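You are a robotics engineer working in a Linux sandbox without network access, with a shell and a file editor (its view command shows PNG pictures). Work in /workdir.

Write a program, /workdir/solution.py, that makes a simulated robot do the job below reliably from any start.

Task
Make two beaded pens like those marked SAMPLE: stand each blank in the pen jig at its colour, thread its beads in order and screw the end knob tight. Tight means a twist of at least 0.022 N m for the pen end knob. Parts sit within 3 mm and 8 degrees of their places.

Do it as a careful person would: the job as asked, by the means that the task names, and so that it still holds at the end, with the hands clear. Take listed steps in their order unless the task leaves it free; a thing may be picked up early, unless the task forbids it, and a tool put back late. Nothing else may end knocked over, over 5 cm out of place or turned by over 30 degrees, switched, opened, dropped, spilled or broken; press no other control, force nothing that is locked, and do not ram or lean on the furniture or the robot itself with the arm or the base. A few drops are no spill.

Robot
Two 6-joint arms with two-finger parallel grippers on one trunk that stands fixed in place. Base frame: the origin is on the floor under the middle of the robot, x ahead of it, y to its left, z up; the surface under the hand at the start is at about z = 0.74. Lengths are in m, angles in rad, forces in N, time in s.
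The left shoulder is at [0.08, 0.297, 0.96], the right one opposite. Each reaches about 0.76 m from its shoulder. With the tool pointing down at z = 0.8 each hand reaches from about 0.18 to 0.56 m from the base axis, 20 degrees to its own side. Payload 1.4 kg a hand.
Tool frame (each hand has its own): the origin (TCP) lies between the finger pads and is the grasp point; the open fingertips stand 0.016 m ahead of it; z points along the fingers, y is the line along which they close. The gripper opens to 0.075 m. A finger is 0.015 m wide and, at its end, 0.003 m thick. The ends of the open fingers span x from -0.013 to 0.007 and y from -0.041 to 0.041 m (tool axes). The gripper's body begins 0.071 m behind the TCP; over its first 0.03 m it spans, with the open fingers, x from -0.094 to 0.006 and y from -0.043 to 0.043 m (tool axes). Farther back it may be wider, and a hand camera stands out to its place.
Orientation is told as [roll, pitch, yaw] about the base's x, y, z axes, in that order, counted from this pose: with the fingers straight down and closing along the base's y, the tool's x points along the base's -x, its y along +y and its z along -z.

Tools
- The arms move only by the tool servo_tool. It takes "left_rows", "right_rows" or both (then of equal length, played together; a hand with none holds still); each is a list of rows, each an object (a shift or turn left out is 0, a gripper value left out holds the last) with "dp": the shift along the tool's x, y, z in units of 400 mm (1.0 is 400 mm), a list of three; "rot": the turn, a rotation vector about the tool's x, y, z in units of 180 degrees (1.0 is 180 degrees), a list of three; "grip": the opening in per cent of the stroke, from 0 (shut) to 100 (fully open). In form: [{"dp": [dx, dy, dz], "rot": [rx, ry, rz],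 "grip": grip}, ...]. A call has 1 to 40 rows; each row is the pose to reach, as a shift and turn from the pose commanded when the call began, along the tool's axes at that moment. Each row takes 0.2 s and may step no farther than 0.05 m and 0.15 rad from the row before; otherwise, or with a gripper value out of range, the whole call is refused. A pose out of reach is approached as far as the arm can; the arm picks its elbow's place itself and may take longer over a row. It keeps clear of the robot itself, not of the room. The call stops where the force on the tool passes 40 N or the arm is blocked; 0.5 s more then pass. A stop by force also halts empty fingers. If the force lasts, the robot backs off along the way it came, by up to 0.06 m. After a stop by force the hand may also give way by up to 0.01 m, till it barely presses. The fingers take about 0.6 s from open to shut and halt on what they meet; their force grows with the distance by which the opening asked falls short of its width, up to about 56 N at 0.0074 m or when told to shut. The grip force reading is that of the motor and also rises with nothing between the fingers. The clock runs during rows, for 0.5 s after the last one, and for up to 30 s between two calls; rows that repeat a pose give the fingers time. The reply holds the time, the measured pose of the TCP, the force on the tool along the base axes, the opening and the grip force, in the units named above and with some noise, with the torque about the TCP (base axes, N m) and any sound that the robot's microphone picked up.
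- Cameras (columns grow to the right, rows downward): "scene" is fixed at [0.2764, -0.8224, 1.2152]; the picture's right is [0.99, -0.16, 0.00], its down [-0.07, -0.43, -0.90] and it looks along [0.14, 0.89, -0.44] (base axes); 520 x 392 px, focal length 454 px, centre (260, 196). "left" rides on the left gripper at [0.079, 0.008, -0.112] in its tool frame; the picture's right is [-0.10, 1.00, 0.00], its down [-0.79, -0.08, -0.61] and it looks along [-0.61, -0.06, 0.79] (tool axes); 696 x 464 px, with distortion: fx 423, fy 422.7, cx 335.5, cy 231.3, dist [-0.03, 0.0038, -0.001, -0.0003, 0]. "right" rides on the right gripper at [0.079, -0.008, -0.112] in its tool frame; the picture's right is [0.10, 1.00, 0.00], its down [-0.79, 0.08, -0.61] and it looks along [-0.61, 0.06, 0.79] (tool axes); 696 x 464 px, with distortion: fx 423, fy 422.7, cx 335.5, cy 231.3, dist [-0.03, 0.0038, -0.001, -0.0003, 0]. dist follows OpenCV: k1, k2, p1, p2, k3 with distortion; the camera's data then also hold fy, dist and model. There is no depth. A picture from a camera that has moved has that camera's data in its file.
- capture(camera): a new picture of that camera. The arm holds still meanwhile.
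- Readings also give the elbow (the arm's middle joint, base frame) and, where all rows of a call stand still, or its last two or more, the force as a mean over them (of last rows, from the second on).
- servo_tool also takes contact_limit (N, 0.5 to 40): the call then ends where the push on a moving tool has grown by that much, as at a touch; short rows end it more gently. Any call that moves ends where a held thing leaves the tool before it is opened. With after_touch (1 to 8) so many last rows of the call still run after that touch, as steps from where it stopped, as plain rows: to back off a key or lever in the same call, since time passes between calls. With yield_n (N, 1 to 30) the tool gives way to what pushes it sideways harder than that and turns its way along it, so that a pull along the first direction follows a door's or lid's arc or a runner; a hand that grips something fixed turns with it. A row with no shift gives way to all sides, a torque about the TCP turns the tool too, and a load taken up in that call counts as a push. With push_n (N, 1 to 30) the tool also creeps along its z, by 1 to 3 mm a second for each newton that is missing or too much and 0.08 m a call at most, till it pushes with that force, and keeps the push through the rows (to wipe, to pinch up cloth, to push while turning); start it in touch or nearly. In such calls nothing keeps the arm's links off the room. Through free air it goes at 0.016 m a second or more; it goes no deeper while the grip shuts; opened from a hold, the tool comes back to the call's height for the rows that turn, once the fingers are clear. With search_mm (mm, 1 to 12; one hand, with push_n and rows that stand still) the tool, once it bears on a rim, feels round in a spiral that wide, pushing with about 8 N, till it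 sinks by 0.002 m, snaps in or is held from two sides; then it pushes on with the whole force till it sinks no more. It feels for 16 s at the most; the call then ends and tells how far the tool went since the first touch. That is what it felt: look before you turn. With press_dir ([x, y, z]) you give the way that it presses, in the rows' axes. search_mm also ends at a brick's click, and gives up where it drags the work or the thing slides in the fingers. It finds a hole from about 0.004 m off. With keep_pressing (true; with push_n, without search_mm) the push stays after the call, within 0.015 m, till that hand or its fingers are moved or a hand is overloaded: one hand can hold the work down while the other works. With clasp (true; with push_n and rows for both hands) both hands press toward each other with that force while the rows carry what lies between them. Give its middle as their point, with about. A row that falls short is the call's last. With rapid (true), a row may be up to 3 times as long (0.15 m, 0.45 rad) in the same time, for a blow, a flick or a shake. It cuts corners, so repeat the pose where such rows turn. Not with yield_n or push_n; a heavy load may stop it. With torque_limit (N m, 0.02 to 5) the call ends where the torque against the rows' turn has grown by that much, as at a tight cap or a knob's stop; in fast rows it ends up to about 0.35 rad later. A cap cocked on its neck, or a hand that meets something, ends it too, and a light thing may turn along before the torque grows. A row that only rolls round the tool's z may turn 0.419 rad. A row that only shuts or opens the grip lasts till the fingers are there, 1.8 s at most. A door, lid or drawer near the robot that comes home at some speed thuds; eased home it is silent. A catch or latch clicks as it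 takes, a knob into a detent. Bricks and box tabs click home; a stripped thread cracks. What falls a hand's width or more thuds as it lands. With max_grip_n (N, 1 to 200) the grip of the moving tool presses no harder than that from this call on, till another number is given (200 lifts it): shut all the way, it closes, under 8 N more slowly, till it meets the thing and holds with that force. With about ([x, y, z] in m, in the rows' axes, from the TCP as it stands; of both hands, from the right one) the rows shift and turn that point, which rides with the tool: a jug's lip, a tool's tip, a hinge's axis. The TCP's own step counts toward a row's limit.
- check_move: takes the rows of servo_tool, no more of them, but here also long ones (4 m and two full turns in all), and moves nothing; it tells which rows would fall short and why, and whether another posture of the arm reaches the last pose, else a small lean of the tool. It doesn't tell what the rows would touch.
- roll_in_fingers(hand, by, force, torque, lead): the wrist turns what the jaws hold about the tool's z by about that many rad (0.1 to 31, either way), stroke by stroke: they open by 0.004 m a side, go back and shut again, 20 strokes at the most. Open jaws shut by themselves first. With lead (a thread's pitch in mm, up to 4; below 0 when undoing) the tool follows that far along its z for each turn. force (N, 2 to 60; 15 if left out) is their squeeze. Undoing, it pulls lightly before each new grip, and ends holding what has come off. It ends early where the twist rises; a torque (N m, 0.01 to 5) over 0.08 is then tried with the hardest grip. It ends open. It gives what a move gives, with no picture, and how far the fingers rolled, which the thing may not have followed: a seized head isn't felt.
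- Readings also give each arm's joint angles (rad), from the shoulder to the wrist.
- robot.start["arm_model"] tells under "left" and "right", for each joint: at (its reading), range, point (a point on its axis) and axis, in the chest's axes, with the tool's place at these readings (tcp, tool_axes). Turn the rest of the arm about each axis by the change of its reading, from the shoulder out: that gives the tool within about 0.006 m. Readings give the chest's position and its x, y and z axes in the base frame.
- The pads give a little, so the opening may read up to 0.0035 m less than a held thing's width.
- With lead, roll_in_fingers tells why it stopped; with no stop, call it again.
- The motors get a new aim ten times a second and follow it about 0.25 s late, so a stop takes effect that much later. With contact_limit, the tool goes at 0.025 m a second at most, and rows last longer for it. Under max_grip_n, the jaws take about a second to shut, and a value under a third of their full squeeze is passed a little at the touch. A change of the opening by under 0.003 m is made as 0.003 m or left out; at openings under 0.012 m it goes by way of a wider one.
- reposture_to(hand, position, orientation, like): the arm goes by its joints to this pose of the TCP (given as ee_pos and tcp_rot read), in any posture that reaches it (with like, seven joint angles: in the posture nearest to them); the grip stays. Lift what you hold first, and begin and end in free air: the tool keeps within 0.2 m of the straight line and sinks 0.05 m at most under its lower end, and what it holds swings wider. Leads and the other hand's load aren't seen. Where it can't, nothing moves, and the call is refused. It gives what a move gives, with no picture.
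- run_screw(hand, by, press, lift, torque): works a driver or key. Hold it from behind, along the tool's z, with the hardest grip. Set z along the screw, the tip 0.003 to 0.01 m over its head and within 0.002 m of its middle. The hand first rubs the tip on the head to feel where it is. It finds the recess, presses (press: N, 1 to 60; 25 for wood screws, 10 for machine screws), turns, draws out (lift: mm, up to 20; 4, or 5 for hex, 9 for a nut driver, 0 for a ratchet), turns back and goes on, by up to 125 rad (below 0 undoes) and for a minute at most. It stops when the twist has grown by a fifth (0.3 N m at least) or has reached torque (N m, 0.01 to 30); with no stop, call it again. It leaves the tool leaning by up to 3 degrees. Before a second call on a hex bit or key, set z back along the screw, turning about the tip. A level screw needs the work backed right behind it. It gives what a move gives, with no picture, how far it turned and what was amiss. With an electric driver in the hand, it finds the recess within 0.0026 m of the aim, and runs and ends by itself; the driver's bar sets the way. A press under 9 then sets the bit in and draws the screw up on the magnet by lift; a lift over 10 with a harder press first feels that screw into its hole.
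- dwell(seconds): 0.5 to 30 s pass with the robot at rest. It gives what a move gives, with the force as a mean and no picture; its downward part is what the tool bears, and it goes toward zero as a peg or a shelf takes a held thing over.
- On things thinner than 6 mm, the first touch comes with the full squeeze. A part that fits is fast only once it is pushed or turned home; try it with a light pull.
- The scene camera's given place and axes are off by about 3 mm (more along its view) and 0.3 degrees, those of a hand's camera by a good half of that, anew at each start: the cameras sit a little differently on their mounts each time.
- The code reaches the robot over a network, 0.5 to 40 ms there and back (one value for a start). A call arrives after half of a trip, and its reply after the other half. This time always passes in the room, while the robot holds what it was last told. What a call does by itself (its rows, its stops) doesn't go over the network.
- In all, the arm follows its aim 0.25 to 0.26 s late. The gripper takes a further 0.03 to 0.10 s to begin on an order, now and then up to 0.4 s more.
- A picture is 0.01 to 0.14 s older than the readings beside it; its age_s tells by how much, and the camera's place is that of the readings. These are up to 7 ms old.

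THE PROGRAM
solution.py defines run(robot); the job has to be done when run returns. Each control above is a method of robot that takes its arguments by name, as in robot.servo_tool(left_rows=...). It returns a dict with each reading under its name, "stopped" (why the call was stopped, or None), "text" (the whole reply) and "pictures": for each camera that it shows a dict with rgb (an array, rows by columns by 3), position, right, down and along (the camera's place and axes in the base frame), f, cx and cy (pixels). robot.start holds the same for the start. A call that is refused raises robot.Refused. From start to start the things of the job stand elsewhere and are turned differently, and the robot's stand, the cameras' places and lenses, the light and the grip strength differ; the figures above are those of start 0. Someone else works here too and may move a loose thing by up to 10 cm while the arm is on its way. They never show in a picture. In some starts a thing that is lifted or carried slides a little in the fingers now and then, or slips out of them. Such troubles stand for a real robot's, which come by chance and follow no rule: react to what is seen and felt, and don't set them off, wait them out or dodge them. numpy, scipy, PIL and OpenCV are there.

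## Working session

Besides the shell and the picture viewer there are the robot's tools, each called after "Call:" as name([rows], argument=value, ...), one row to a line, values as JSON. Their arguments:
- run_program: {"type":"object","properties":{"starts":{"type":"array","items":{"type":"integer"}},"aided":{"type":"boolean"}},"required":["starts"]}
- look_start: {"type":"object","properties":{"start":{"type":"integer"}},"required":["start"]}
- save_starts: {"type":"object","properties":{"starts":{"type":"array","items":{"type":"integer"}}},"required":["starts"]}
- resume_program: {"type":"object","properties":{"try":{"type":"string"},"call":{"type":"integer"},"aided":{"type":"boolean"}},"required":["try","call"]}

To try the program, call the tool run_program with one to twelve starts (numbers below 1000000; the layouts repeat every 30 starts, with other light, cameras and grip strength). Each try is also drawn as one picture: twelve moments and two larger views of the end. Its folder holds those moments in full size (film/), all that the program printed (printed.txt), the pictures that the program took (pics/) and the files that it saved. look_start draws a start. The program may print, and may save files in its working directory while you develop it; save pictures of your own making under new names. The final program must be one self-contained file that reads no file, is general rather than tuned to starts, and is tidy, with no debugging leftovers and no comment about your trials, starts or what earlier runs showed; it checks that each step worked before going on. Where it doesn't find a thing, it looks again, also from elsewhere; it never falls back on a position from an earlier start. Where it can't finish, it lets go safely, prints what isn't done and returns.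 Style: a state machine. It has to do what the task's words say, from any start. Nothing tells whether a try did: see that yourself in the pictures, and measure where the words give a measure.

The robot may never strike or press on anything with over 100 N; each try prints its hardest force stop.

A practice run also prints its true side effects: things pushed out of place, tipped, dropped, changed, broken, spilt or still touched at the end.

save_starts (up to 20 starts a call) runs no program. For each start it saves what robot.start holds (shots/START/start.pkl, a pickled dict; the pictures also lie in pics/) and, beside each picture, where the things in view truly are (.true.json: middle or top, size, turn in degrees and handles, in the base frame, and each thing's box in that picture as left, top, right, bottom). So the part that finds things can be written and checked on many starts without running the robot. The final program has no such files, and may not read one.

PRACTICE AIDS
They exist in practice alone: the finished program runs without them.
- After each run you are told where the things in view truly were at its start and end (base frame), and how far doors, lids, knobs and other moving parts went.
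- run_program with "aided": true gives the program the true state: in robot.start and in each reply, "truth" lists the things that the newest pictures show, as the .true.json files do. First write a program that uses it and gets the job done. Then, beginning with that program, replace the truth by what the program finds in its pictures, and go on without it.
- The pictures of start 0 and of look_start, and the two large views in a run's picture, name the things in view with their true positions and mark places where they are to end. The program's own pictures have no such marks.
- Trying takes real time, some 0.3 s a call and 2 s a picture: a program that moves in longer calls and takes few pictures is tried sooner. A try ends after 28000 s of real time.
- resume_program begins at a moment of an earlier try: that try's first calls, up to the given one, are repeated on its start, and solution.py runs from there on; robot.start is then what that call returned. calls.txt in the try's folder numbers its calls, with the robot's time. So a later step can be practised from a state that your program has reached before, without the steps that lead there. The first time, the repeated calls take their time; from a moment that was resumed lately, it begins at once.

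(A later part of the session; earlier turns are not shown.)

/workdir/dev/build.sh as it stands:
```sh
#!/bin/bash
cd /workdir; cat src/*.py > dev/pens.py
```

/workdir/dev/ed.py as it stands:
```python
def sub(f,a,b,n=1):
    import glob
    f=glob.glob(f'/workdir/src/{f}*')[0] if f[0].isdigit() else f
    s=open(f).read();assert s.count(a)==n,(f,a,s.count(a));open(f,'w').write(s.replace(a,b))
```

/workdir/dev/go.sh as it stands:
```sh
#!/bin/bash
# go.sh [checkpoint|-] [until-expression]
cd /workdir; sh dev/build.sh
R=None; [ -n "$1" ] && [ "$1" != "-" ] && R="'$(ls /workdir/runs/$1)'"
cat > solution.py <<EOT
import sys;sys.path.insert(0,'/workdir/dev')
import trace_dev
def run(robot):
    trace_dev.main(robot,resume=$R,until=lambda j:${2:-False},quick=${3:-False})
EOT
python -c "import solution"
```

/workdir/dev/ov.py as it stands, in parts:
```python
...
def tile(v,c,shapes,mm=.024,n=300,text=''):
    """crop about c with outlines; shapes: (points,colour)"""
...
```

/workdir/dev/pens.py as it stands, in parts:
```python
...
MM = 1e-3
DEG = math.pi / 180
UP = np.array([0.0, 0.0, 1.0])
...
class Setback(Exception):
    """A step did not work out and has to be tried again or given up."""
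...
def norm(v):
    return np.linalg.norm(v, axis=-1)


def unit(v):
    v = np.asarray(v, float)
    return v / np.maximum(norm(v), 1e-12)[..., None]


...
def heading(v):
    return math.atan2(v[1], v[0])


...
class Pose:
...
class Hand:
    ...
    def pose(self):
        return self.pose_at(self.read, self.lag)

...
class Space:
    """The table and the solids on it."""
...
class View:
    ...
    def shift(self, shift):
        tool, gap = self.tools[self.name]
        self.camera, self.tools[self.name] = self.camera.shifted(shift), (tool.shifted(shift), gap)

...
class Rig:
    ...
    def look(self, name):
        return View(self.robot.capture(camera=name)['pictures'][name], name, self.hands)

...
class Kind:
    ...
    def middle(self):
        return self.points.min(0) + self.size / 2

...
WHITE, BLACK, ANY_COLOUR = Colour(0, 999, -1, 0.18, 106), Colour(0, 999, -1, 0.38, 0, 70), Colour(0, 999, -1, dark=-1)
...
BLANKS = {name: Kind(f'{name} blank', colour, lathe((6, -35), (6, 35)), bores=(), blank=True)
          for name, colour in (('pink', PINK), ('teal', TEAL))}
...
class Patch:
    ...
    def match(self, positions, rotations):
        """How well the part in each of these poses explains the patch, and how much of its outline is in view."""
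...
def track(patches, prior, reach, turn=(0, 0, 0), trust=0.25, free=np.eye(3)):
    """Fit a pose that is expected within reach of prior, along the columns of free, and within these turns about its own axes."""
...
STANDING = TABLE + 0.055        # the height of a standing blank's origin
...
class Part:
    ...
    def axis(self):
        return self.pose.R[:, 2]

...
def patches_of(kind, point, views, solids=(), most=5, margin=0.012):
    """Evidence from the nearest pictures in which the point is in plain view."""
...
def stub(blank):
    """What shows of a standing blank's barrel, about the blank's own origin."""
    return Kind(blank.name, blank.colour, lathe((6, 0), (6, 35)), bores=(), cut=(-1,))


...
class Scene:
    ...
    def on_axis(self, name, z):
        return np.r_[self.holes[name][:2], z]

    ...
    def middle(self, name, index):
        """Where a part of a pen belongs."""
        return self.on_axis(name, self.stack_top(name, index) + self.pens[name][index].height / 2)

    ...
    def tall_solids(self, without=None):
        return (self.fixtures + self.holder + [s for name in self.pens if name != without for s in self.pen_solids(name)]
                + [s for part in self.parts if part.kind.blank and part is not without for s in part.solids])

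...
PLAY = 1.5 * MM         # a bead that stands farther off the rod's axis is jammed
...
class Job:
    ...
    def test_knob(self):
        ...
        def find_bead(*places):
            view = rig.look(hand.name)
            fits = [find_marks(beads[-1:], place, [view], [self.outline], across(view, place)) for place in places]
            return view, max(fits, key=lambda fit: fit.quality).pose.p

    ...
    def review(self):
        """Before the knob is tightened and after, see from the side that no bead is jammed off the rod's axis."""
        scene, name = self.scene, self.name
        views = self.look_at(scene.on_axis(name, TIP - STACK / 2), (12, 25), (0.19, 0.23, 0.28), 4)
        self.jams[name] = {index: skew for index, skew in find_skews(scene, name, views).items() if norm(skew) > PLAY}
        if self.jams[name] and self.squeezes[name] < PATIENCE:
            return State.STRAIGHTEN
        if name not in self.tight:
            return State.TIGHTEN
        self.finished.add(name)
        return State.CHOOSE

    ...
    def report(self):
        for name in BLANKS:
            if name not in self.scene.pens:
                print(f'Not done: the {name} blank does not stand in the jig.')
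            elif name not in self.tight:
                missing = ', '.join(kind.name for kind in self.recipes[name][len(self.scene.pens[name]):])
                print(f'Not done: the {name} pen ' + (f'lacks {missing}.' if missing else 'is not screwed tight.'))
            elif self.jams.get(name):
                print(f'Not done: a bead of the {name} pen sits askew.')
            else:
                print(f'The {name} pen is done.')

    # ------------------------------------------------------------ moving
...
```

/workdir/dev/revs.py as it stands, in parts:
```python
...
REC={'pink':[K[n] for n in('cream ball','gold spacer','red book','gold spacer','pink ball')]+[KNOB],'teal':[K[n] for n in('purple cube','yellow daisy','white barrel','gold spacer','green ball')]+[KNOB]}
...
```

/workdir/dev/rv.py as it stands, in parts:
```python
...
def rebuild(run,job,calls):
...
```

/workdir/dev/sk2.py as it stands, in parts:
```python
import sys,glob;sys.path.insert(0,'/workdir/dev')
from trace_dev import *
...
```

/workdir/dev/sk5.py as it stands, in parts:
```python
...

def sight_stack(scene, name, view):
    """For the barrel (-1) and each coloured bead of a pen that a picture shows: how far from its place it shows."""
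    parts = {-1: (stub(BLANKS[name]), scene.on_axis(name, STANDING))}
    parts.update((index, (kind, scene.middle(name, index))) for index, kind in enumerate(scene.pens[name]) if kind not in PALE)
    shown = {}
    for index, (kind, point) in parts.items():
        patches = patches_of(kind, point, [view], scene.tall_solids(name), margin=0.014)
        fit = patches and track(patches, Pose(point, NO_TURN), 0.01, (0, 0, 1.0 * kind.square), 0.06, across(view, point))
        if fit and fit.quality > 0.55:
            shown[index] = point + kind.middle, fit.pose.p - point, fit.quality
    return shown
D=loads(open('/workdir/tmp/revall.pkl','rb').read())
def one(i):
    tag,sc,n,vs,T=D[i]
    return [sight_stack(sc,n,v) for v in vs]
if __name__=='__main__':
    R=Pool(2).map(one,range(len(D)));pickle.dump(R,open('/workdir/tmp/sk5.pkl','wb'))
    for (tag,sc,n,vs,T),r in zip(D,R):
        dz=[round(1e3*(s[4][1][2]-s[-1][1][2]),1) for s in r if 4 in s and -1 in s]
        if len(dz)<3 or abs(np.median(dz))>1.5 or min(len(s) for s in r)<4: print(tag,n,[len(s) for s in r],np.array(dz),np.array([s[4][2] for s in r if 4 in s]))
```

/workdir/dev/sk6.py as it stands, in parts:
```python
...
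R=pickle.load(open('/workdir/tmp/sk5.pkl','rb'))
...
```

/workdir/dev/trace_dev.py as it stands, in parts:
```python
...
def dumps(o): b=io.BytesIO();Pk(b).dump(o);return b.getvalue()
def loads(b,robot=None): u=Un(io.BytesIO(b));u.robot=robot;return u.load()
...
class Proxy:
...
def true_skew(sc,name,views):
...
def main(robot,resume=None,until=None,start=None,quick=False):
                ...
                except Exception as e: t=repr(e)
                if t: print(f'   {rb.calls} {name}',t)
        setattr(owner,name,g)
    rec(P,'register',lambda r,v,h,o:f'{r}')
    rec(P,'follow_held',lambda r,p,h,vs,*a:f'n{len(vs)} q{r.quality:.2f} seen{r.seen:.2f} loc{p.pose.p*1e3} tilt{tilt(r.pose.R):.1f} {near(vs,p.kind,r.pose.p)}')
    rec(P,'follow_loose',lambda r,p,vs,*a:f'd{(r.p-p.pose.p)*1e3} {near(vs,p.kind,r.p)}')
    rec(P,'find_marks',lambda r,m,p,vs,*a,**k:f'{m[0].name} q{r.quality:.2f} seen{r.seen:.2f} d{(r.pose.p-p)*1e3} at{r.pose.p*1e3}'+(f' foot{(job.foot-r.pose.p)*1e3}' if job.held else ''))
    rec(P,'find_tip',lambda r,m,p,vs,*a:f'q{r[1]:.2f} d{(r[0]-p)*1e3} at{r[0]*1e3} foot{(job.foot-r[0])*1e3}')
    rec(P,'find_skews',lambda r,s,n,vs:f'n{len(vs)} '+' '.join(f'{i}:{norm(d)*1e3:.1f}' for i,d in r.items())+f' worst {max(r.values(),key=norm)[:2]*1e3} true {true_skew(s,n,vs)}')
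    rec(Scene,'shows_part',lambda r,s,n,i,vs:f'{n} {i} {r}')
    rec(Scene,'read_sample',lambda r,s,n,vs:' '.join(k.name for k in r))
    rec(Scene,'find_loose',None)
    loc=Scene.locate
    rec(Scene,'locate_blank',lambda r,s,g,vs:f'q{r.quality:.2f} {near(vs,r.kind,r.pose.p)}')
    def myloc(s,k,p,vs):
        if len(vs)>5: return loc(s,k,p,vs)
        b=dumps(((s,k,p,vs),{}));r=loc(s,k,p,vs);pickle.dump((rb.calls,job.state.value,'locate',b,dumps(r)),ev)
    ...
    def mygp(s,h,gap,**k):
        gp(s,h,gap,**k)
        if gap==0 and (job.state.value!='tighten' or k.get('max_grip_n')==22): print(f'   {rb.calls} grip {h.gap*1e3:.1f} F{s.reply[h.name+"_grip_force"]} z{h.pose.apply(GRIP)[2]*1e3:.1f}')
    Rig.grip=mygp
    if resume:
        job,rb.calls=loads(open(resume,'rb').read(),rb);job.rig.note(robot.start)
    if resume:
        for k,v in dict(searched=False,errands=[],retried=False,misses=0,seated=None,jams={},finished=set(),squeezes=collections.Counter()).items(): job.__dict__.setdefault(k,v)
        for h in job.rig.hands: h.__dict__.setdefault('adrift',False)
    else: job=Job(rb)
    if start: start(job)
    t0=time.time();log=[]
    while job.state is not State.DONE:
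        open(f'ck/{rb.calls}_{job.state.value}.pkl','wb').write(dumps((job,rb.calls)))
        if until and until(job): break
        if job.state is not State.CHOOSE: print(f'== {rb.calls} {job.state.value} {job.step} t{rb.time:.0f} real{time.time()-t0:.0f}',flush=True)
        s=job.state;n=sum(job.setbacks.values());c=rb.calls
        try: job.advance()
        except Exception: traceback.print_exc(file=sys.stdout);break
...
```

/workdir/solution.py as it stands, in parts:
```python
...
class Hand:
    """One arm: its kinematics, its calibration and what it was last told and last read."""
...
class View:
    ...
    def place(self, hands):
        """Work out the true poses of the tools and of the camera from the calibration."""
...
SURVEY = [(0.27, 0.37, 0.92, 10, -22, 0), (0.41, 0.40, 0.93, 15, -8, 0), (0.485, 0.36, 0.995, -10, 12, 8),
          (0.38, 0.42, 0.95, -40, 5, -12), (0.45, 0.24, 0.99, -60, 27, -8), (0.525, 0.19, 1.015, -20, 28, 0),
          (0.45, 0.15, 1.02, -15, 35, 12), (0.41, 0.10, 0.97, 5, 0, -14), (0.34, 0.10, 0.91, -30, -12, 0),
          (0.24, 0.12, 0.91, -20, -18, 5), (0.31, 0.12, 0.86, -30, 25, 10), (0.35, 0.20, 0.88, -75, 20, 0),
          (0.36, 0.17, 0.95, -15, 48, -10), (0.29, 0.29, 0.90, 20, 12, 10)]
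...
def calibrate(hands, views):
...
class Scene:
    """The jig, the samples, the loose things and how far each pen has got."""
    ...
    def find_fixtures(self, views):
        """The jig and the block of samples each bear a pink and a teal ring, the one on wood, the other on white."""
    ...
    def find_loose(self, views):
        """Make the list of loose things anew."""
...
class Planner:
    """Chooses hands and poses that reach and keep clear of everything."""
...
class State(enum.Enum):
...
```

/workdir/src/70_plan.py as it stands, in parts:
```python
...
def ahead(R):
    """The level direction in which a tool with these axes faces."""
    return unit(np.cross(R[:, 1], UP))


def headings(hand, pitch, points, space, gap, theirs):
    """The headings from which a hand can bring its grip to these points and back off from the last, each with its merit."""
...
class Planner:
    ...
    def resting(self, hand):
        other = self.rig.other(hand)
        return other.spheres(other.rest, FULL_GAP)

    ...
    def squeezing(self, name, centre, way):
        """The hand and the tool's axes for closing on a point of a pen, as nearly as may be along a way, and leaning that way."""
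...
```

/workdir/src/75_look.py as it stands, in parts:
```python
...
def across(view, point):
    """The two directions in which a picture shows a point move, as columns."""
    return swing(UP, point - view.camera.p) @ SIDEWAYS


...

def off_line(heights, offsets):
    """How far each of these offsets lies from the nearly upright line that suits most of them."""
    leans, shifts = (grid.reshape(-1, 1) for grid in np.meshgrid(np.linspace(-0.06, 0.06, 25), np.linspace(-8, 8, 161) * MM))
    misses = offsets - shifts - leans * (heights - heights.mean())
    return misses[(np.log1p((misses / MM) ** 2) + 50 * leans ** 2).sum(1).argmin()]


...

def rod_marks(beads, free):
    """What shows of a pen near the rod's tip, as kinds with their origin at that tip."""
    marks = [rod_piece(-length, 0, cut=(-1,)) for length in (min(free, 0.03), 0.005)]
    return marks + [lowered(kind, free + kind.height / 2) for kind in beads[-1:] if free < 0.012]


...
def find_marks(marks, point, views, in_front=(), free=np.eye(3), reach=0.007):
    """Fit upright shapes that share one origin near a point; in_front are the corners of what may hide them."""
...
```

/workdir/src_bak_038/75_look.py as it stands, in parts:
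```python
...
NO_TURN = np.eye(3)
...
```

```bash
cd /workdir && cat > tmp/e6.py <<'E'
import sys;sys.path.insert(0,'/workdir/dev')
from ed import sub
s=open('/workdir/src/75_look.py').read()
a=s.index('def off_line(');b=s.index('def rod_marks(')
new='''def sight_stack(scene, name, view):
    """How far from their places a picture shows the coloured parts of a pen, by the heights at which they belong."""
    parts = [(stub(BLANKS[name]), scene.on_axis(name, STANDING))]
    parts += [(kind, scene.middle(name, index)) for index, kind in enumerate(scene.pens[name]) if kind.colour is not WHITE]
    shown = {}
    for kind, point in parts:
        patches = patches_of(kind, point, [view], scene.tall_solids(name), margin=0.014)
        fit = patches and track(patches, Pose(point, NO_TURN), 0.01, (0, 0, 1.0 * kind.square), 0.06, across(view, point))
        if fit and fit.quality > 0.55:
            shown[(point + kind.middle)[2]] = fit.pose.p - point
    return shown


def stands_full(scene, name, shown):
    """Whether a sighting has a pen's highest coloured bead as far over the lowest part as the full row of beads puts it."""
    top = max(scene.middle(name, index)[2] for index, kind in enumerate(scene.pens[name]) if kind.colour is not WHITE)
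    return len(shown) >= 3 and max(shown) > top - MM and (shown[min(shown)] - shown[max(shown)])[2] < 0.004


def line_through(shown, side):
    """The nearly upright line that suits most parts of a sighting, as a function from a height to its shift."""
    heights, shifts = np.array(list(shown)), np.array(list(shown.values()))
    leans, asides = (grid.reshape(-1, 1) for grid in np.meshgrid(np.linspace(-0.06, 0.06, 25), np.linspace(-8, 8, 161) * MM))
    misses = shifts @ side - asides - leans * (heights - heights.mean())
    best = (np.log1p((misses / MM) ** 2) + 50 * leans ** 2).sum(1).argmin()
    rise = np.median(shifts - np.outer(shifts @ side, side), 0)
    return lambda height: rise + (asides[best] + leans[best] * (height - heights.mean())) * side


def find_skews(scene, name, sightings):
    """How far the round beads of a pen stand off its axis, by their places in the stack, from their edges in all pictures."""
    asides, rises = np.linspace(-10, 10, 81) * MM, np.linspace(-1.5, 1.5, 5) * MM
    skews = np.array([(x, y, 0) for x in asides for y in asides])
    rounds = {index: dataclasses.replace(kind, colour=ANY_COLOUR, bores=())
              for index, kind in enumerate(scene.pens[name][:-1]) if not kind.square}
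    votes = collections.defaultdict(list)
    for view, shown in sightings:
        if len(shown) < 3:
            continue
        side = unit(np.cross(scene.holes[name] - view.camera.p, UP))
        line = line_through(shown, side)
        for index, kind in rounds.items():
            point = scene.middle(name, index) + line(scene.middle(name, index)[2])
            places = np.array([point + aside * side + rise * UP for aside in asides for rise in rises])
            for patch in patches_of(kind, point, [view], scene.tall_solids(name), margin=0.014):
                scores = patch.match(places, np.tile(NO_TURN, (len(places), 1, 1)))[0].reshape(len(asides), -1).max(1)
                votes[index].append(np.interp(skews @ side, asides, ndimage.gaussian_filter1d(scores, 2)))
    return {index: skews[(sum(each) - 20 * norm(skews)).argmax()] for index, each in votes.items() if len(each) >= 2}


'''
open('/workdir/src/75_look.py','w').write(s[:a]+new+s[b:])
sub('80','''see from the side that no bead is jammed off the rod's axis."""''','''see from the side that no bead is missing or jammed off the rod's axis."""''')
sub('80','''        self.jams[name] = {index: skew for index, skew in find_skews(scene, name, views).items() if norm(skew) > PLAY}
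''','''        sightings = [(view, sight_stack(scene, name, view)) for view in views]
        self.jams[name] = {}
        if not any(stands_full(scene, name, shown) for _, shown in sightings):
            raise Setback(f'the beads of the {name} pen do not fill its rod')
        self.jams[name] = {index: skew for index, skew in find_skews(scene, name, sightings).items() if norm(skew) > PLAY}
''')
sub('80','''        view = rig.look(hand.name)
        centre = find_marks([bead], centre, [view], free=across(view, centre), reach=0.011).pose.p
''','''        shifts = list(sight_stack(scene, name, rig.look(hand.name)).values())
        if not shifts:
            raise Setback(f'the {name} pen is not seen between the fingers')
        centre = centre + np.median(shifts, 0) + skew / 2
''')
sub('80','''                print(f'Not done: a bead of the {name} pen sits askew.')
''','''                print(f'Not done: a bead of the {name} pen sits askew.')
            elif name not in self.finished:
                print(f'Not done: the {name} pen does not show all of its beads.')
''')
E
python tmp/e6.py; sh dev/build.sh; cat > tmp/r3.py <<'E'
import sys;sys.path.insert(0,'/workdir/dev')
from sk2 import *
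from multiprocessing import Pool
D=loads(open('/workdir/tmp/revall.pkl','rb').read())
def one(i):
    tag,sc,n,vs,T=D[i];S=[(v,sight_stack(sc,n,v)) for v in vs];full=sum(stands_full(sc,n,s) for _,s in S);r=find_skews(sc,n,S)
    w=max(map(norm,r.values()),default=0)*1e3
    if w>1.3 or len(r)<4 or full<len(vs)-1 or T is not None and norm(T).max()>1.5: return f"{tag} {n} full{full}/{len(vs)} { {i:round(float(norm(d))*1e3,1) for i,d in r.items()} } {None if T is None else norm(T)}"
if __name__=='__main__': print(*filter(None,Pool(2).map(one,range(len(D)))),sep='\n')
E
OMP_NUM_THREADS=1 OPENBLAS_NUM_THREADS=1 python tmp/r3.py
```

```text
212:1019 teal full4/4 {1: 0.4, 2: 3.9, 3: 0.8, 4: 0.0} None
212:1195 teal full0/4 {1: 0.2, 2: 1.6, 3: 6.2, 4: 7.6} None
078_start45:739 pink full3/3 {0: 0.7, 1: 0.4, 3: 1.0, 4: 5.1} [1.2 0.8 1.5 0.7 5.8]
078_start45:759 pink full3/3 {0: 0.4, 1: 0.5, 3: 1.5, 4: 3.9} [0.8 0.8 0.1 0.4 4.2]
078_start45:783 pink full3/3 {0: 1.3, 1: 0.8, 3: 0.5, 4: 3.3} [0.9 0.5 0.5 0.8 4.3]
078_start45:801 pink full3/3 {0: 0.0, 1: 0.8, 3: 0.4, 4: 0.4} [0.7 0.5 1.2 1.  2.6]
078_start45:922 pink full3/3 {0: 0.8, 1: 0.6, 3: 0.0, 4: 3.1} [0.7 0.6 1.  1.2 3.4]
078_start45:941 pink full3/3 {0: 0.0, 1: 0.5, 3: 0.0, 4: 1.0} [1.1 0.9 1.1 0.9 2.5]
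078_start45:961 pink full3/3 {0: 0.5, 1: 0.7, 3: 0.2, 4: 0.9} [1.3 0.7 0.5 1.1 2. ]
078_start45:1002 pink full3/3 {0: 0.4, 1: 0.0, 3: 1.3, 4: 0.9} [0.7 0.4 1.  0.3 2.1]
079_start45:739 pink full3/3 {0: 0.6, 1: 0.0, 3: 0.8, 4: 5.0} [1.2 0.8 1.5 0.7 5.8]
079_start45:758 pink full3/3 {0: 0.0, 1: 0.4, 3: 0.8, 4: 4.0} [0.5 0.1 0.4 0.1 4.7]
082_start45:739 pink full3/3 {0: 0.6, 1: 0.4, 3: 1.0, 4: 5.0} [1.2 0.8 1.5 0.7 5.8]
082_start45:757 pink full3/3 {0: 0.0, 1: 0.6, 3: 0.4, 4: 3.2} [0.2 0.4 0.7 0.7 4.6]
082_start45:780 pink full3/3 {0: 0.5, 1: 0.2, 3: 0.2, 4: 2.9} [0.7 0.7 0.5 0.7 3.4]
083_start152:797 pink full2/3 {0: 0.4, 1: 0.0, 3: 2.0, 4: 0.0} [0.4 0.5 0.5 2.9 0.9]
083_start152:920 pink full2/3 {0: 0.0, 1: 0.5, 3: 4.2, 4: 0.0} [0.3 0.4 0.  4.6 0.6]
083_start152:940 pink full2/3 {0: 0.0, 1: 0.6, 3: 4.7, 4: 0.0} [0.5 1.3 0.8 5.7 0.4]
083_start152:960 pink full2/3 {0: 0.2, 1: 0.5, 3: 4.6, 4: 0.4} [0.4 0.8 1.2 5.8 0.4]
083_start152:979 pink full2/3 {0: 0.7, 1: 0.4, 3: 5.0, 4: 0.2} [0.6 1.1 0.6 5.3 0.7]
083_start152:998 pink full2/3 {0: 0.2, 1: 0.6, 3: 4.5, 4: 0.6} [0.7 1.1 0.7 5.8 0.6]
083_start152:1018 pink full2/3 {0: 0.2, 1: 0.9, 3: 4.7, 4: 0.6} [0.6 1.1 0.6 6.1 0.6]
083_start152:1063 pink full2/3 {0: 0.9, 1: 0.2, 3: 5.5, 4: 0.2} [0.4 0.5 1.1 6.1 0.9]
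086_start45:742 pink full4/4 {0: 0.4, 1: 1.1, 3: 1.3, 4: 4.8} [1.2 0.8 1.5 0.7 5.8]
086_start45:766 pink full4/4 {0: 0.2, 1: 0.4, 3: 0.0, 4: 2.7} [0.8 0.7 0.1 1.  3.8]
086_start45:794 pink full4/4 {0: 0.5, 1: 0.2, 3: 0.5, 4: 3.1} [0.5 0.3 0.8 0.6 2.9]
086_start45:818 pink full4/4 {0: 0.2, 1: 0.8, 3: 0.0, 4: 1.2} [0.5 0.1 0.4 1.  2. ]
```

```bash
cd /workdir && cat > dev/mkck.py <<'E'
"""checkpoint for an untraced run: mkck.py run call done-pens..."""
import sys;sys.path.insert(0,'/workdir/dev')
from revs import *
run,call=sys.argv[1],int(sys.argv[2])
job,_=loads(open('/workdir/runs/088_start182/ck/57_choose.pkl','rb').read())
c=np.array([0,0,.96]);rig=job.rig;rig.hands=[Hand('left',c),Hand('right',c)];rig.left,rig.right=rig.hands
caps=[int(l.split()[0]) for l in open(f'/workdir/runs/{run}/calls.txt') if 'capture' in l]
vs=rebuild(run,job,caps[:2*len(SURVEY)])
for a,b in zip(vs[::2],vs[1::2]):
    a.arms[b.name]=b.arms[b.name];b.arms[a.name]=a.arms[a.name];a.place(rig.hands);b.place(rig.hands)
calibrate(rig.hands,vs);sc=Scene();sc.find_fixtures(vs);sc.find_loose(vs);sc.parts=[];sc.pens={k:list(v) for k,v in REC.items()}
job.scene=sc;job.planner=Planner(rig,sc);job.recipes=REC;job.tight=set(sys.argv[3:]);job.finished=set(sys.argv[3:]);job.errands=[];job.state=State.CHOOSE
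for h in rig.hands: h.read=None;h.told=None;h.adrift=True
rig.robot=Proxy.__new__(Proxy)
os.makedirs('/workdir/runs/ck',exist_ok=True);open(f'/workdir/runs/ck/{run}_{call}.pkl','wb').write(dumps((job,call)))
E
python dev/mkck.py 089_start212 1016 pink; python - <<'E'
s=open('/workdir/dev/trace_dev.py').read()
s=s.replace("for h in job.rig.hands: h.__dict__.setdefault('adrift',False)","for h in job.rig.hands:\n            h.__dict__.setdefault('adrift',False)\n            if h.told is None: h.told=h.read.copy()")
s=s.replace("true {true_skew(s,n,vs)}","true {true_skew(s,n,[v for v,_ in vs])}")
open('/workdir/dev/trace_dev.py','w').write(s)
E
sh dev/go.sh ck/089_start212_1016.pkl False; cat solution.py
```

```text
import sys;sys.path.insert(0,'/workdir/dev')
import trace_dev
def run(robot):
    trace_dev.main(robot,resume='/workdir/runs/ck/089_start212_1016.pkl',until=lambda j:False,quick=False)
```

Call:
resume_program(try="089_start212", call=1016, aided=true)

```text
start 212: the program ran to its end; ended at 2271 s after 587 calls; force stops 0; side effects: none; picture: runs/090_start212/film.png
truly, at the start (base frame, m): pink pen blank middle [0.625, 0.035, 0.827], turned -98.0 degrees; cream ball bead middle [0.554, -0.321, 0.748], turned 37.0 degrees; gold spacer bead middle [0.435, -0.388, 0.752], turned 98.0 degrees; red book bead middle [0.491, 0.168, 0.759], turned -96.0 degrees; gold spacer bead middle [0.539, -0.193, 0.744], turned -177.0 degrees; pink ball bead middle [0.415, -0.002, 0.748], turned -96.0 degrees; teal pen blank middle [0.633, 0.094, 0.827], turned -98.0 degrees; purple cube bead middle [0.515, 0.106, 0.752], turned 38.0 degrees; yellow daisy bead middle [0.495, -0.497, 0.745], turned 49.0 degrees; white barrel bead middle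 [0.365, -0.292, 0.758], turned 70.0 degrees; gold spacer bead middle [0.368, -0.339, 0.752], turned -131.0 degrees; green ball bead middle [0.48, 0.076, 0.756], turned -96.0 degrees; pen end knob middle [0.496, 0.213, 0.756], turned -96.0 degrees; pen end knob middle [0.438, 0.127, 0.756], turned -96.0 degrees; blue ball bead middle [0.448, 0.219, 0.756], turned -96.0 degrees; bead board middle [0.464, 0.147, 0.746], turned -96.0 degrees
truly, at the end (base frame, m): pink pen blank middle [0.497, -0.056, 0.828], turned -114.0 degrees; cream ball bead middle [0.497, -0.056, 0.842], turned 54.0 degrees; gold spacer bead middle [0.496, -0.057, 0.854], turned 125.0 degrees; red book bead middle [0.496, -0.057, 0.869], turned -141.0 degrees; gold spacer bead middle [0.496, -0.057, 0.884], turned -173.0 degrees; pink ball bead middle [0.496, -0.057, 0.896], turned -139.0 degrees; teal pen blank middle [0.499, -0.125, 0.828], turned -100.0 degrees; purple cube bead middle [0.5, -0.125, 0.841], turned 22.0 degrees; yellow daisy bead middle [0.499, -0.125, 0.854], turned 93.0 degrees; white barrel bead middle [0.589, -0.074, 0.748], turned -34.0 degrees; gold spacer bead middle [0.5, -0.125, 0.863], turned 134.0 degrees; green ball bead middle [0.5, -0.125, 0.875], turned -163.0 degrees; pen end knob middle [0.501, -0.125, 0.913], turned -60.0 degrees; pen end knob middle [0.496, -0.057, 0.913], turned -71.0 degrees; orange cube bead middle [0.399, -0.361, 0.755], turned -52.0 degrees; bead board middle [0.404, -0.328, 0.746], turned -52.0 degrees
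review: the beads of the teal pen do not fill its rod
review: the beads of the teal pen do not fill its rod
review: the beads of the teal pen do not fill its rod
review: the beads of the teal pen do not fill its rod
review: the beads of the teal pen do not fill its rod
SUM calls 1603 t 2271 real 2224 pens {'pink': 6, 'teal': 6} tight {'teal', 'pink'} setbacks ["1303:review('teal', 6)", "1363:review('teal', 6)", "1422:review('teal', 6)", "1481:review('teal', 6)", "1540:review('teal', 6)"]
```

```bash
cd /workdir && cp dev/sol_089.py solution.py; grep -v -E "find_loose|TEXT" runs/090_start212/log.txt | cut -c1-170 | head -60
```

```text
== 1016 review ('teal', 6) t0 real0
   1032 find_skews n4 1:0.4 2:3.9 3:0.8 4:0.0 worst [2.5 3. ] true 2:[3.  2.5]
== 1032 straighten ('teal', 6) t1392 real57
The white barrel of the teal pen stands 3.9 mm off the rod.
   1039 settle n3 miss[-2.1 -0.4 -2. ]
   1041 grip 17.9 F29.2 z866.3
== 1043 review ('teal', 6) t1411 real121
   1056 find_skews n4 1:0.6 2:4.0 3:0.0 4:0.0 worst [2.3 3.3] true 2:[2.6 4. ]
== 1056 straighten ('teal', 6) t1423 real162
The white barrel of the teal pen stands 4.0 mm off the rod.
   1062 settle n2 miss[-0.2  0.3  0.7]
   1064 grip 18.8 F34.9 z871.4
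== 1066 review ('teal', 6) t1442 real219
   1079 find_skews n4 1:0.2 2:4.1 3:0.4 4:0.0 worst [2.5 3.3] true 2:[3. 3.]
== 1079 straighten ('teal', 6) t1454 real256
The white barrel of the teal pen stands 4.1 mm off the rod.
   1085 settle n2 miss[-1.   0.4  0.5]
   1087 grip 18.5 F31.9 z869.4
== 1089 review ('teal', 6) t1473 real305
   1103 find_skews n4 1:0.4 2:4.1 3:0.8 4:0.2 worst [2.5 3.3] true 2:[3. 3.]
== 1103 straighten ('teal', 6) t1487 real347
The white barrel of the teal pen stands 4.1 mm off the rod.
   1109 settle n2 miss[-0.6  0.2 -1.6]
   1111 grip 18.5 F32.6 z869.8
== 1113 review ('teal', 6) t1505 real401
   1127 find_skews n4 1:0.4 2:4.3 3:0.8 4:0.2 worst [2.8 3.3] true 2:[3. 3.]
== 1127 straighten ('teal', 6) t1519 real441
The white barrel of the teal pen stands 4.3 mm off the rod.
   1133 settle n2 miss[ 1.1 -0.2  0.8]
   1135 grip 18.8 F32.7 z872.1
== 1137 review ('teal', 6) t1537 real493
   1150 find_skews n4 1:0.4 2:4.3 3:0.2 4:0.2 worst [2.5 3.5] true 2:[3. 3.]
== 1150 tighten ('teal', 6) t1550 real533
   1155 find_marks teal blank q1.03 seen1.00 d[0.4 2.8 0. ] at[ 498.  -121.6  795. ]
   1159 settle n3 miss[-0.9  0.7 -0.2]
   1160 grip 10.9 F24.9 z804.2
   1168 find_marks green ball q1.26 seen1.00 d[ 2.2 -1.7  1.6] at[ 499.8 -126.   916.6]
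   1170 find_marks green ball q1.13 seen1.00 d[ 4.8  0.9 -0.2] at[ 502.4 -123.4  914.8]
   SOUND 1275 heard: thud, thud
   STOP 1293 stopped in row 3 (right hand): the torque grew by the amount asked; the commanded pose is now the measured one
   STOP 1297 stopped in row 3 (right hand): the torque grew by the amount asked; the commanded pose is now the measured one
== 1303 review ('teal', 6) t1926 real1803
review: the beads of the teal pen do not fill its rod
== 1318 recover ('teal', 6) t1951 real1823
== 1318 survey ('teal', 6) t1951 real1823
== 1363 review ('teal', 6) t1986 real1884
review: the beads of the teal pen do not fill its rod
== 1377 recover ('teal', 6) t2016 real1907
== 1377 survey ('teal', 6) t2016 real1907
== 1422 review ('teal', 6) t2051 real1967
review: the beads of the teal pen do not fill its rod
== 1436 recover ('teal', 6) t2082 real1989
== 1436 survey ('teal', 6) t2082 real1989
== 1481 review ('teal', 6) t2116 real2049
review: the beads of the teal pen do not fill its rod
== 1495 recover ('teal', 6) t2149 real2071
== 1495 survey ('teal', 6) t2149 real2071
== 1540 review ('teal', 6) t2183 real2131
review: the beads of the teal pen do not fill its rod
== 1554 recover ('teal', 6) t2215 real2155
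```

```bash
cd /workdir && grep -n "def headings" -A26 src/70_plan.py | head -60; cat > tmp/r4.py <<'E'
import sys;sys.path.insert(0,'/workdir/dev')
from trace_dev import *
job,_=loads(open('/workdir/runs/090_start212/ck/1056_straighten.pkl','rb').read())
sc=job.scene;c=sc.middle('teal',2);h,R=job.planner.squeezing('teal',c,job.jams['teal'][2]);print(h.name,heading(ahead(R))/DEG,R[:,1]*10)
for name in('teal','pink'):
  for p in(45,60,75,88):
    for hand in job.rig.hands:
        c=sc.middle(name,2);y=np.degrees(sorted(headings(hand,p*DEG,[c+.02*UP,c],Space(sc.tall_solids(name)),.04,job.planner.resting(hand))));print(name,p,hand.name,np.round(y).astype(int))
E
python tmp/r4.py; grep -E "^10(39|40|41|42|62|63|64|65) " runs/090_start212/moves.txt | cut -c1-220; ls runs/090_start212/v | sort -n | head -12 | tr '\n' ' '
```

```text
23:def headings(hand, pitch, points, space, gap, theirs):
24-    """The headings from which a hand can bring its grip to these points and back off from the last, each with its merit."""
25-    radial = heading(points[0] - hand.base)
26-    found = {}
27-    for turn in np.arange(-15, 16) * YAW_STEP:
28-        R = attitude(radial + turn, pitch)
29-        joints = [hand.joints_for(holding(point, R), 0.1) for point in points]
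30-        if all(q is not None for q in joints):
31-            spheres = hand.spheres(joints[-1], gap)
32-            room = min(space.clearance(np.vstack([spheres, spheres - np.r_[BACK_OFF * ahead(R), 0]])),
33-                       separation(spheres, theirs) - 0.006)
34-            if room > 0.005:
35-                found[radial + turn] = (25 * min(room, 0.02) + 2 * min(0.4, *map(hand.freedom, joints))
36-                                        - 150 * hand.strain(joints[-1]) - 0.3 * abs(turn))
37-    return found
38-
39-
40:def headings_from(hand, pose, centre, space, theirs):
41-    """The steps of a clockwise turn of the tool about an upright axis, as far as it is free, to a sixth of a turn."""
42-    turns = []
43-    for turn in -np.arange(1, 9) * YAW_STEP:
44-        q = hand.joints_for(pose.turned(rot_z(turn), centre), 0.07)
45-        if q is None or min(space.clearance(hand.spheres(q, 0.03)), separation(hand.spheres(q, 0.03), theirs)) < 0.003:
46-            break
47-        turns.append(turn)
48-    if not turns:
49-        raise Setback(f'the {hand.name} hand has no room to turn')
50-    return turns
51-
52-
53-def longest_stroke(yaws):
54-    """The first and the last heading of the longest clockwise run, of at most a third of a turn."""
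55-    runs = [(first, last) for i, last in enumerate(yaws) for steps, first in enumerate(yaws[i:i + 18])
56-            if first - last < (steps + 0.5) * YAW_STEP]
57-    return max(runs, key=lambda run: run[0] - run[1] - 0.01 * abs(sum(run) / 2 - np.mean(yaws)), default=(0, 0))
58-
59-
60-@dataclass
61-class Grasp:
62-    hand: Hand
63-    pose: Pose                  # of the tool, measured from the part's origin along the base axes
64-    width: float
65-    end: int                    # the end of the part that goes first
66-    delivery: np.ndarray        # the tool's axes at the jig; None where the part has to be set down first
right -13.125519724724436 [ 2.2  9.6 -1.4]
teal 45 left [-9 -2  5]
teal 45 right [-13  -6   1   8  15  22  29  36  43  50  57  64  71  78  85  92  99 106]
teal 60 left [-16  -9  -2   5  12]
teal 60 right [-13  -6   1   8  15  22  29  36  43  50  57  64  71  78  85  92  99]
teal 75 left [-23 -16  -9  -2   5  12  19]
teal 75 right [-20 -13  -6   1   8  15  22  29  36  43  50  57  64  71  78  85  92]
teal 88 left [-30 -23 -16  -9  -2   5  12  19]
teal 88 right [-27 -20  64  71  78]
pink 45 left [-102  -95  -88  -81  -74  -67  -60  -53  -46  -39  -32  -25  -18  -11   -4    3   10]
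pink 45 right [-48 -41 -34 -27 -20 -13  -6   1   8]
pink 60 left [-109 -102  -95  -88  -81  -74  -67  -60  -53  -46  -39  -32  -25  -18  -11   -4    3   10   17]
pink 60 right [-48 -41 -34 -27 -20 -13  -6   1   8  15]
pink 75 left [-109 -102  -95  -88  -81  -74  -67  -60  -53  -46  -39  -32  -25  -18  -11   -4    3   10   17   24]
pink 75 right [-41 -34 -27 -20 -13  -6   1   8  15  22]
pink 88 left [-102  -95  -88  -81  -74  -67  -60  -53  -46  -39  -32  -25  -18  -11   -4    3   10   17   24]
pink 88 right [-27 -20 -13  -6]
1039 r 4 t1400.8 grip [ 496.1 -125.8  867.4] lag [-1.4  1.2  1.1] dq [0.11, -0.37, 0.34, -0.14, -0.03, -0.06] gap38.9 F [2.3, 1.8, 0.4] 
1040 r 1 t1401.6 grip [ 496.2 -125.7  867.5] lag [-0.3  0.9  0.1] dq [0.11, -0.01, -0.02, 0.03, 0.0, 0.09] gap38.9 F [1.8, 0.8, 0.8] 
1041 r 1 t1407.1 grip [ 498.7 -117.3  866.3] lag [ 2.2  9.3 -1. ] dq [-0.13, -0.04, 0.17, -1.28, -1.93, 2.86] gap17.9 F [-0.3, -1.7, -1.7] {'max_grip_n': 40}
1062 r 4 t1431.8 grip [ 499.5 -120.7  871.5] lag [0.6 1.8 3.2] dq [-0.01, -0.33, -0.18, 0.08, -0.18, -0.09] gap39.8 F [-0.3, -0.1, 0.5] 
1063 r 1 t1432.5 grip [ 499.3 -120.9  870.9] lag [-0.5  0.7 -0.6] dq [0.05, 0.08, -0.0, 0.05, 0.02, 0.07] gap39.8 F [-2.7, -1.5, -0.6] 
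1064 r 1 t1438.0 grip [ 498.6 -117.1  871.4] lag [-1.2  4.5 -0.2] dq [-0.25, -0.27, -0.11, 0.57, -1.43, 2.98] gap18.8 F [-1.9, -2.8, -1.0] {'max_grip_n': 40}
1023.jpg 1026.jpg 1029.jpg 1032.jpg 1035.jpg 1047.jpg 1050.jpg 1053.jpg 1056.jpg 1059.jpg 1070.jpg 1073.jpg 
```

```bash
cd /workdir && cat > tmp/e7.py <<'E'
import sys;sys.path.insert(0,'/workdir/dev')
from ed import sub
sub('70','''    def squeezing(self, name, centre, way):''','''    def squeezing(self, name, centre, way, pitch):''')
sub('70','''        space, pitch = Space(self.scene.tall_solids(name)), 45 * DEG
''','''        space = Space(self.scene.tall_solids(name))
''')
sub('80','''        hand, R = self.planner.squeezing(name, centre, skew)
''','''        top = index == len(scene.pens[name]) - 2        # lower down, nearly level pads keep off the beads farther up
        centre = centre + 0.002 * UP * (not top)
        hand, R = self.planner.squeezing(name, centre, skew, (45 if top else 75) * DEG)
''')
E
python tmp/e7.py; sh dev/go.sh ck/089_start212_1016.pkl "j.state.value=='tighten'"
```

```text
(no output)
```

Call:
resume_program(try="089_start212", call=1016, aided=true)

```text
start 212: the program ran to its end; ended at 1619 s after 156 calls; force stops 0; side effects: none; picture: runs/091_start212/film.png
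truly, at the start (base frame, m): pink pen blank middle [0.625, 0.035, 0.827], turned -98.0 degrees; cream ball bead middle [0.554, -0.321, 0.748], turned 37.0 degrees; gold spacer bead middle [0.435, -0.388, 0.752], turned 98.0 degrees; red book bead middle [0.491, 0.168, 0.759], turned -96.0 degrees; gold spacer bead middle [0.539, -0.193, 0.744], turned -177.0 degrees; pink ball bead middle [0.415, -0.002, 0.748], turned -96.0 degrees; teal pen blank middle [0.633, 0.094, 0.827], turned -98.0 degrees; purple cube bead middle [0.515, 0.106, 0.752], turned 38.0 degrees; yellow daisy bead middle [0.495, -0.497, 0.745], turned 49.0 degrees; white barrel bead middle [0.365, -0.292, 0.758], turned 70.0 degrees; gold spacer bead middle [0.368, -0.339, 0.752], turned -131.0 degrees; green ball bead middle [0.48, 0.076, 0.756], turned -96.0 degrees; pen end knob middle [0.496, 0.213, 0.756], turned -96.0 degrees; pen end knob middle [0.438, 0.127, 0.756], turned -96.0 degrees; blue ball bead middle [0.448, 0.219, 0.756], turned -96.0 degrees; bead board middle [0.464, 0.147, 0.746], turned -96.0 degrees
truly, at the end (base frame, m): pink pen blank middle [0.497, -0.056, 0.828], turned -114.0 degrees; cream ball bead middle [0.497, -0.056, 0.842], turned 54.0 degrees; gold spacer bead middle [0.496, -0.057, 0.854], turned 125.0 degrees; red book bead middle [0.496, -0.057, 0.869], turned -141.0 degrees; gold spacer bead middle [0.496, -0.057, 0.884], turned -173.0 degrees; pink ball bead middle [0.496, -0.057, 0.896], turned -139.0 degrees; teal pen blank middle [0.499, -0.124, 0.828], turned -107.0 degrees; purple cube bead middle [0.5, -0.124, 0.841], turned 16.0 degrees; yellow daisy bead middle [0.5, -0.124, 0.854], turned 77.0 degrees; white barrel bead middle [0.505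, -0.119, 0.87], turned 89.0 degrees; gold spacer bead middle [0.501, -0.124, 0.884], turned 117.0 degrees; green ball bead middle [0.501, -0.123, 0.896], turned 157.0 degrees; pen end knob middle [0.501, -0.123, 0.916], turned -122.0 degrees; pen end knob middle [0.496, -0.057, 0.913], turned -71.0 degrees; bead board middle [0.404, -0.328, 0.746], turned -52.0 degrees; orange cube bead middle [0.399, -0.361, 0.755], turned -52.0 degrees

SUM calls 1172 t 1618 real 765 pens {'pink': 6, 'teal': 6} tight {'pink'} setbacks []
```

```bash
cd /workdir; cp dev/sol_089.py solution.py; grep -v -E "find_loose|TEXT|==" runs/091_start212/log.txt | cut -c1-170 | head -40; grep max_grip runs/091_start212/moves.txt | cut -c1-200
```

```text
   1032 find_skews n4 1:0.4 2:3.9 3:0.6 4:0.0 worst [2.5 3. ] true 2:[3.  2.5]
The white barrel of the teal pen stands 3.9 mm off the rod.
   1041 settle n3 miss[-1.5 -0.3 -0.3]
   1043 grip 14.0 F33.6 z867.0
   1060 find_skews n4 1:0.4 2:4.3 3:0.4 4:0.4 worst [2.5 3.5] true 2:[3. 4.]
The white barrel of the teal pen stands 4.3 mm off the rod.
   1069 settle n3 miss[-0.7 -0.1 -0.5]
   1071 grip 13.4 F31.7 z866.2
   1088 find_skews n4 1:0.2 2:4.7 3:0.8 4:0.0 worst [2.8 3.8] true 2:[3.6 3.4]
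The white barrel of the teal pen stands 4.7 mm off the rod.
   1096 settle n2 miss[-0.4 -0.6  0.6]
   STOP 1098 stopped in row 1 (left hand): the held thing left the tool; the commanded pose is now the measured one
   1098 grip 0.0 F43.2 z863.7
   1116 find_skews n4 1:0.2 2:5.0 3:0.8 4:0.0 worst [3. 4.] true 2:[3.6 3.4]
The white barrel of the teal pen stands 5.0 mm off the rod.
   1125 settle n3 miss[-1.6 -0.7 -1.2]
   STOP 1127 stopped in row 1 (left hand): the held thing left the tool; the commanded pose is now the measured one
   1127 grip 0.0 F42.9 z864.3
   1145 find_skews n4 1:0.2 2:5.5 3:0.2 4:0.0 worst [3.5 4.2] true 2:[3.6 4. ]
The white barrel of the teal pen stands 5.5 mm off the rod.
   1153 settle n2 miss[-0.6 -0.8  1.5]
   1155 grip 0.8 F0.2 z866.4
   1172 find_skews n4 1:0.4 2:6.0 3:0.2 4:0.6 worst [4.  4.5] true 2:[5.  4.5]
The pink pen is done.
Not done: the teal pen is not screwed tight.
1043 l 1 t1409.1 grip [ 498.2 -117.5  867. ] lag [-0.6  4.1 -2.4] dq [-0.02, -0.13, 0.43, 0.21, 0.69, -1.65] gap14.0 F [0.6, -0.8, -0.4] {'max_grip_n': 40}
1071 l 1 t1455.5 grip [ 500.2 -114.4  866.2] lag [-1.4  2.2 -2.6] dq [0.37, -0.11, -0.04, 1.05, 0.58, -1.86] gap13.4 F [-4.9, 3.1, 1.8] {'max_grip_n': 40}
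1098 l 1 t1499.9 grip [ 493.5 -117.2  863.7] lag [0.8 0.8 0. ] dq [0.0, 0.0, 0.0, 0.0, 0.0, 0.0] gap0.0 F [-0.7, 1.2, -0.6] {'max_grip_n': 40}
1127 l 1 t1545.8 grip [ 493.3 -118.3  864.3] lag [0.8 0.8 0. ] dq [0.0, 0.0, 0.0, 0.0, 0.0, 0.0] gap0.0 F [0.3, -0.8, -0.6] {'max_grip_n': 40}
1155 l 1 t1590.7 grip [ 494.6 -117.7  866.4] lag [-6.   2.7 -4.7] dq [0.68, -0.51, 0.68, 1.44, 1.01, -0.27] gap0.8 F [-3.2, 3.3, 0.8] {'max_grip_n': 40}
```

```bash
cd /workdir && cat > tmp/e8.py <<'E'
import sys;sys.path.insert(0,'/workdir/dev')
from ed import sub
sub('80','''        top = index == len(scene.pens[name]) - 2        # lower down, nearly level pads keep off the beads farther up
        centre = centre + 0.002 * UP * (not top)
        hand, R = self.planner.squeezing(name, centre, skew, (45 if top else 75) * DEG)
''','''        top = index == len(scene.pens[name]) - 2        # lower down, nearly level pads keep off the beads farther up
        hand, R = self.planner.squeezing(name, centre, skew, (45 if top else 78) * DEG)
        deeper = (0.003 * UP + 0.008 * ahead(R)) * (not top)
''')
sub('80','''np.median(shifts, 0) + skew / 2''','''np.median(shifts, 0) + skew / 2 + deeper''')
E
python tmp/e8.py; sh dev/go.sh ck/089_start212_1016.pkl "j.state.value=='tighten' or j.state.value=='straighten' and j.squeezes['teal']==3"
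```

```text
(no output)
```

Call:
resume_program(try="089_start212", call=1016, aided=true)

```text
start 212: the program ran to its end; ended at 1540 s after 100 calls; force stops 0; side effects: none; picture: runs/092_start212/film.png
truly, at the start (base frame, m): pink pen blank middle [0.625, 0.035, 0.827], turned -98.0 degrees; cream ball bead middle [0.554, -0.321, 0.748], turned 37.0 degrees; gold spacer bead middle [0.435, -0.388, 0.752], turned 98.0 degrees; red book bead middle [0.491, 0.168, 0.759], turned -96.0 degrees; gold spacer bead middle [0.539, -0.193, 0.744], turned -177.0 degrees; pink ball bead middle [0.415, -0.002, 0.748], turned -96.0 degrees; teal pen blank middle [0.633, 0.094, 0.827], turned -98.0 degrees; purple cube bead middle [0.515, 0.106, 0.752], turned 38.0 degrees; yellow daisy bead middle [0.495, -0.497, 0.745], turned 49.0 degrees; white barrel bead middle [0.365, -0.292, 0.758], turned 70.0 degrees; gold spacer bead middle [0.368, -0.339, 0.752], turned -131.0 degrees; green ball bead middle [0.48, 0.076, 0.756], turned -96.0 degrees; pen end knob middle [0.496, 0.213, 0.756], turned -96.0 degrees; pen end knob middle [0.438, 0.127, 0.756], turned -96.0 degrees; blue ball bead middle [0.448, 0.219, 0.756], turned -96.0 degrees; bead board middle [0.464, 0.147, 0.746], turned -96.0 degrees
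truly, at the end (base frame, m): pink pen blank middle [0.497, -0.056, 0.828], turned -114.0 degrees; cream ball bead middle [0.497, -0.056, 0.842], turned 54.0 degrees; gold spacer bead middle [0.496, -0.057, 0.854], turned 125.0 degrees; red book bead middle [0.496, -0.057, 0.869], turned -141.0 degrees; gold spacer bead middle [0.496, -0.057, 0.884], turned -173.0 degrees; pink ball bead middle [0.496, -0.057, 0.896], turned -139.0 degrees; teal pen blank middle [0.499, -0.124, 0.828], turned -101.0 degrees; purple cube bead middle [0.5, -0.124, 0.841], turned 25.0 degrees; yellow daisy bead middle [0.5, -0.123, 0.854], turned 95.0 degrees; white barrel bead middle [0.503, -0.119, 0.87], turned 95.0 degrees; gold spacer bead middle [0.501, -0.123, 0.884], turned -126.0 degrees; green ball bead middle [0.501, -0.122, 0.896], turned 109.0 degrees; pen end knob middle [0.501, -0.122, 0.916], turned -116.0 degrees; pen end knob middle [0.496, -0.057, 0.913], turned -71.0 degrees; bead board middle [0.404, -0.328, 0.746], turned -52.0 degrees; orange cube bead middle [0.399, -0.361, 0.755], turned -52.0 degrees

SUM calls 1116 t 1539 real 473 pens {'pink': 6, 'teal': 6} tight {'pink'} setbacks []
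```

```bash
cd /workdir; cp dev/sol_089.py solution.py; grep -v -E "find_loose|TEXT|==" runs/092_start212/log.txt | cut -c1-170 | head -40; grep max_grip runs/092_start212/moves.txt | cut -c1-200
```

```text
   1032 find_skews n4 1:0.4 2:3.9 3:0.5 4:0.0 worst [2.5 3. ] true 2:[3.  2.5]
The white barrel of the teal pen stands 3.9 mm off the rod.
   1041 settle n3 miss[-0.4 -0.5  1.1]
   1043 grip 17.4 F32.1 z871.9
   1060 find_skews n4 1:0.5 2:4.1 3:0.4 4:0.2 worst [2.5 3.3] true 2:[3. 4.]
The white barrel of the teal pen stands 4.1 mm off the rod.
   1069 settle n3 miss[-0.6  0.3 -0.2]
   1071 grip 17.9 F33.5 z871.9
   1088 find_skews n4 1:0.4 2:4.3 3:0.2 4:0.5 worst [2.5 3.5] true 2:[2.6 3.6]
The white barrel of the teal pen stands 4.3 mm off the rod.
   1097 settle n3 miss[-0.4  0.  -1.2]
   1099 grip 18.2 F32.1 z869.7
   1116 find_skews n4 1:0.5 2:4.7 3:0.0 4:0.5 worst [2.8 3.8] true 2:[3. 4.]
The pink pen is done.
Not done: the teal pen is not screwed tight.
1043 l 1 t1413.1 grip [ 508.7 -118.7  871.9] lag [1.3 6.1 0. ] dq [0.2, -0.25, 0.28, 0.16, 1.21, -3.85] gap17.4 F [-1.7, 0.4, 0.5] {'max_grip_n': 40}
1071 l 1 t1462.3 grip [ 510.  -118.5  871.9] lag [1.  1.2 1.7] dq [0.23, -0.08, -0.13, -0.06, 0.16, -3.26] gap17.9 F [-0.6, -0.5, 0.2] {'max_grip_n': 40}
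1099 l 1 t1511.8 grip [ 509.5 -118.4  869.7] lag [0.3 1.6 0.5] dq [0.2, -0.0, 0.16, -0.49, 0.0, -3.42] gap18.2 F [-1.4, -1.3, 1.1] {'max_grip_n': 40}
```

```bash
cd /workdir && python - <<'E'
import sys;sys.path.insert(0,'/workdir/dev')
from ed import sub
sub('80','''(0.003 * UP + 0.008 * ahead(R))''','''(0.007 * ahead(R) - 0.003 * UP)''')
E
sh dev/go.sh ck/089_start212_1016.pkl "j.state.value=='tighten' or j.state.value=='straighten' and j.squeezes['teal']==3"
```

```text
(no output)
```

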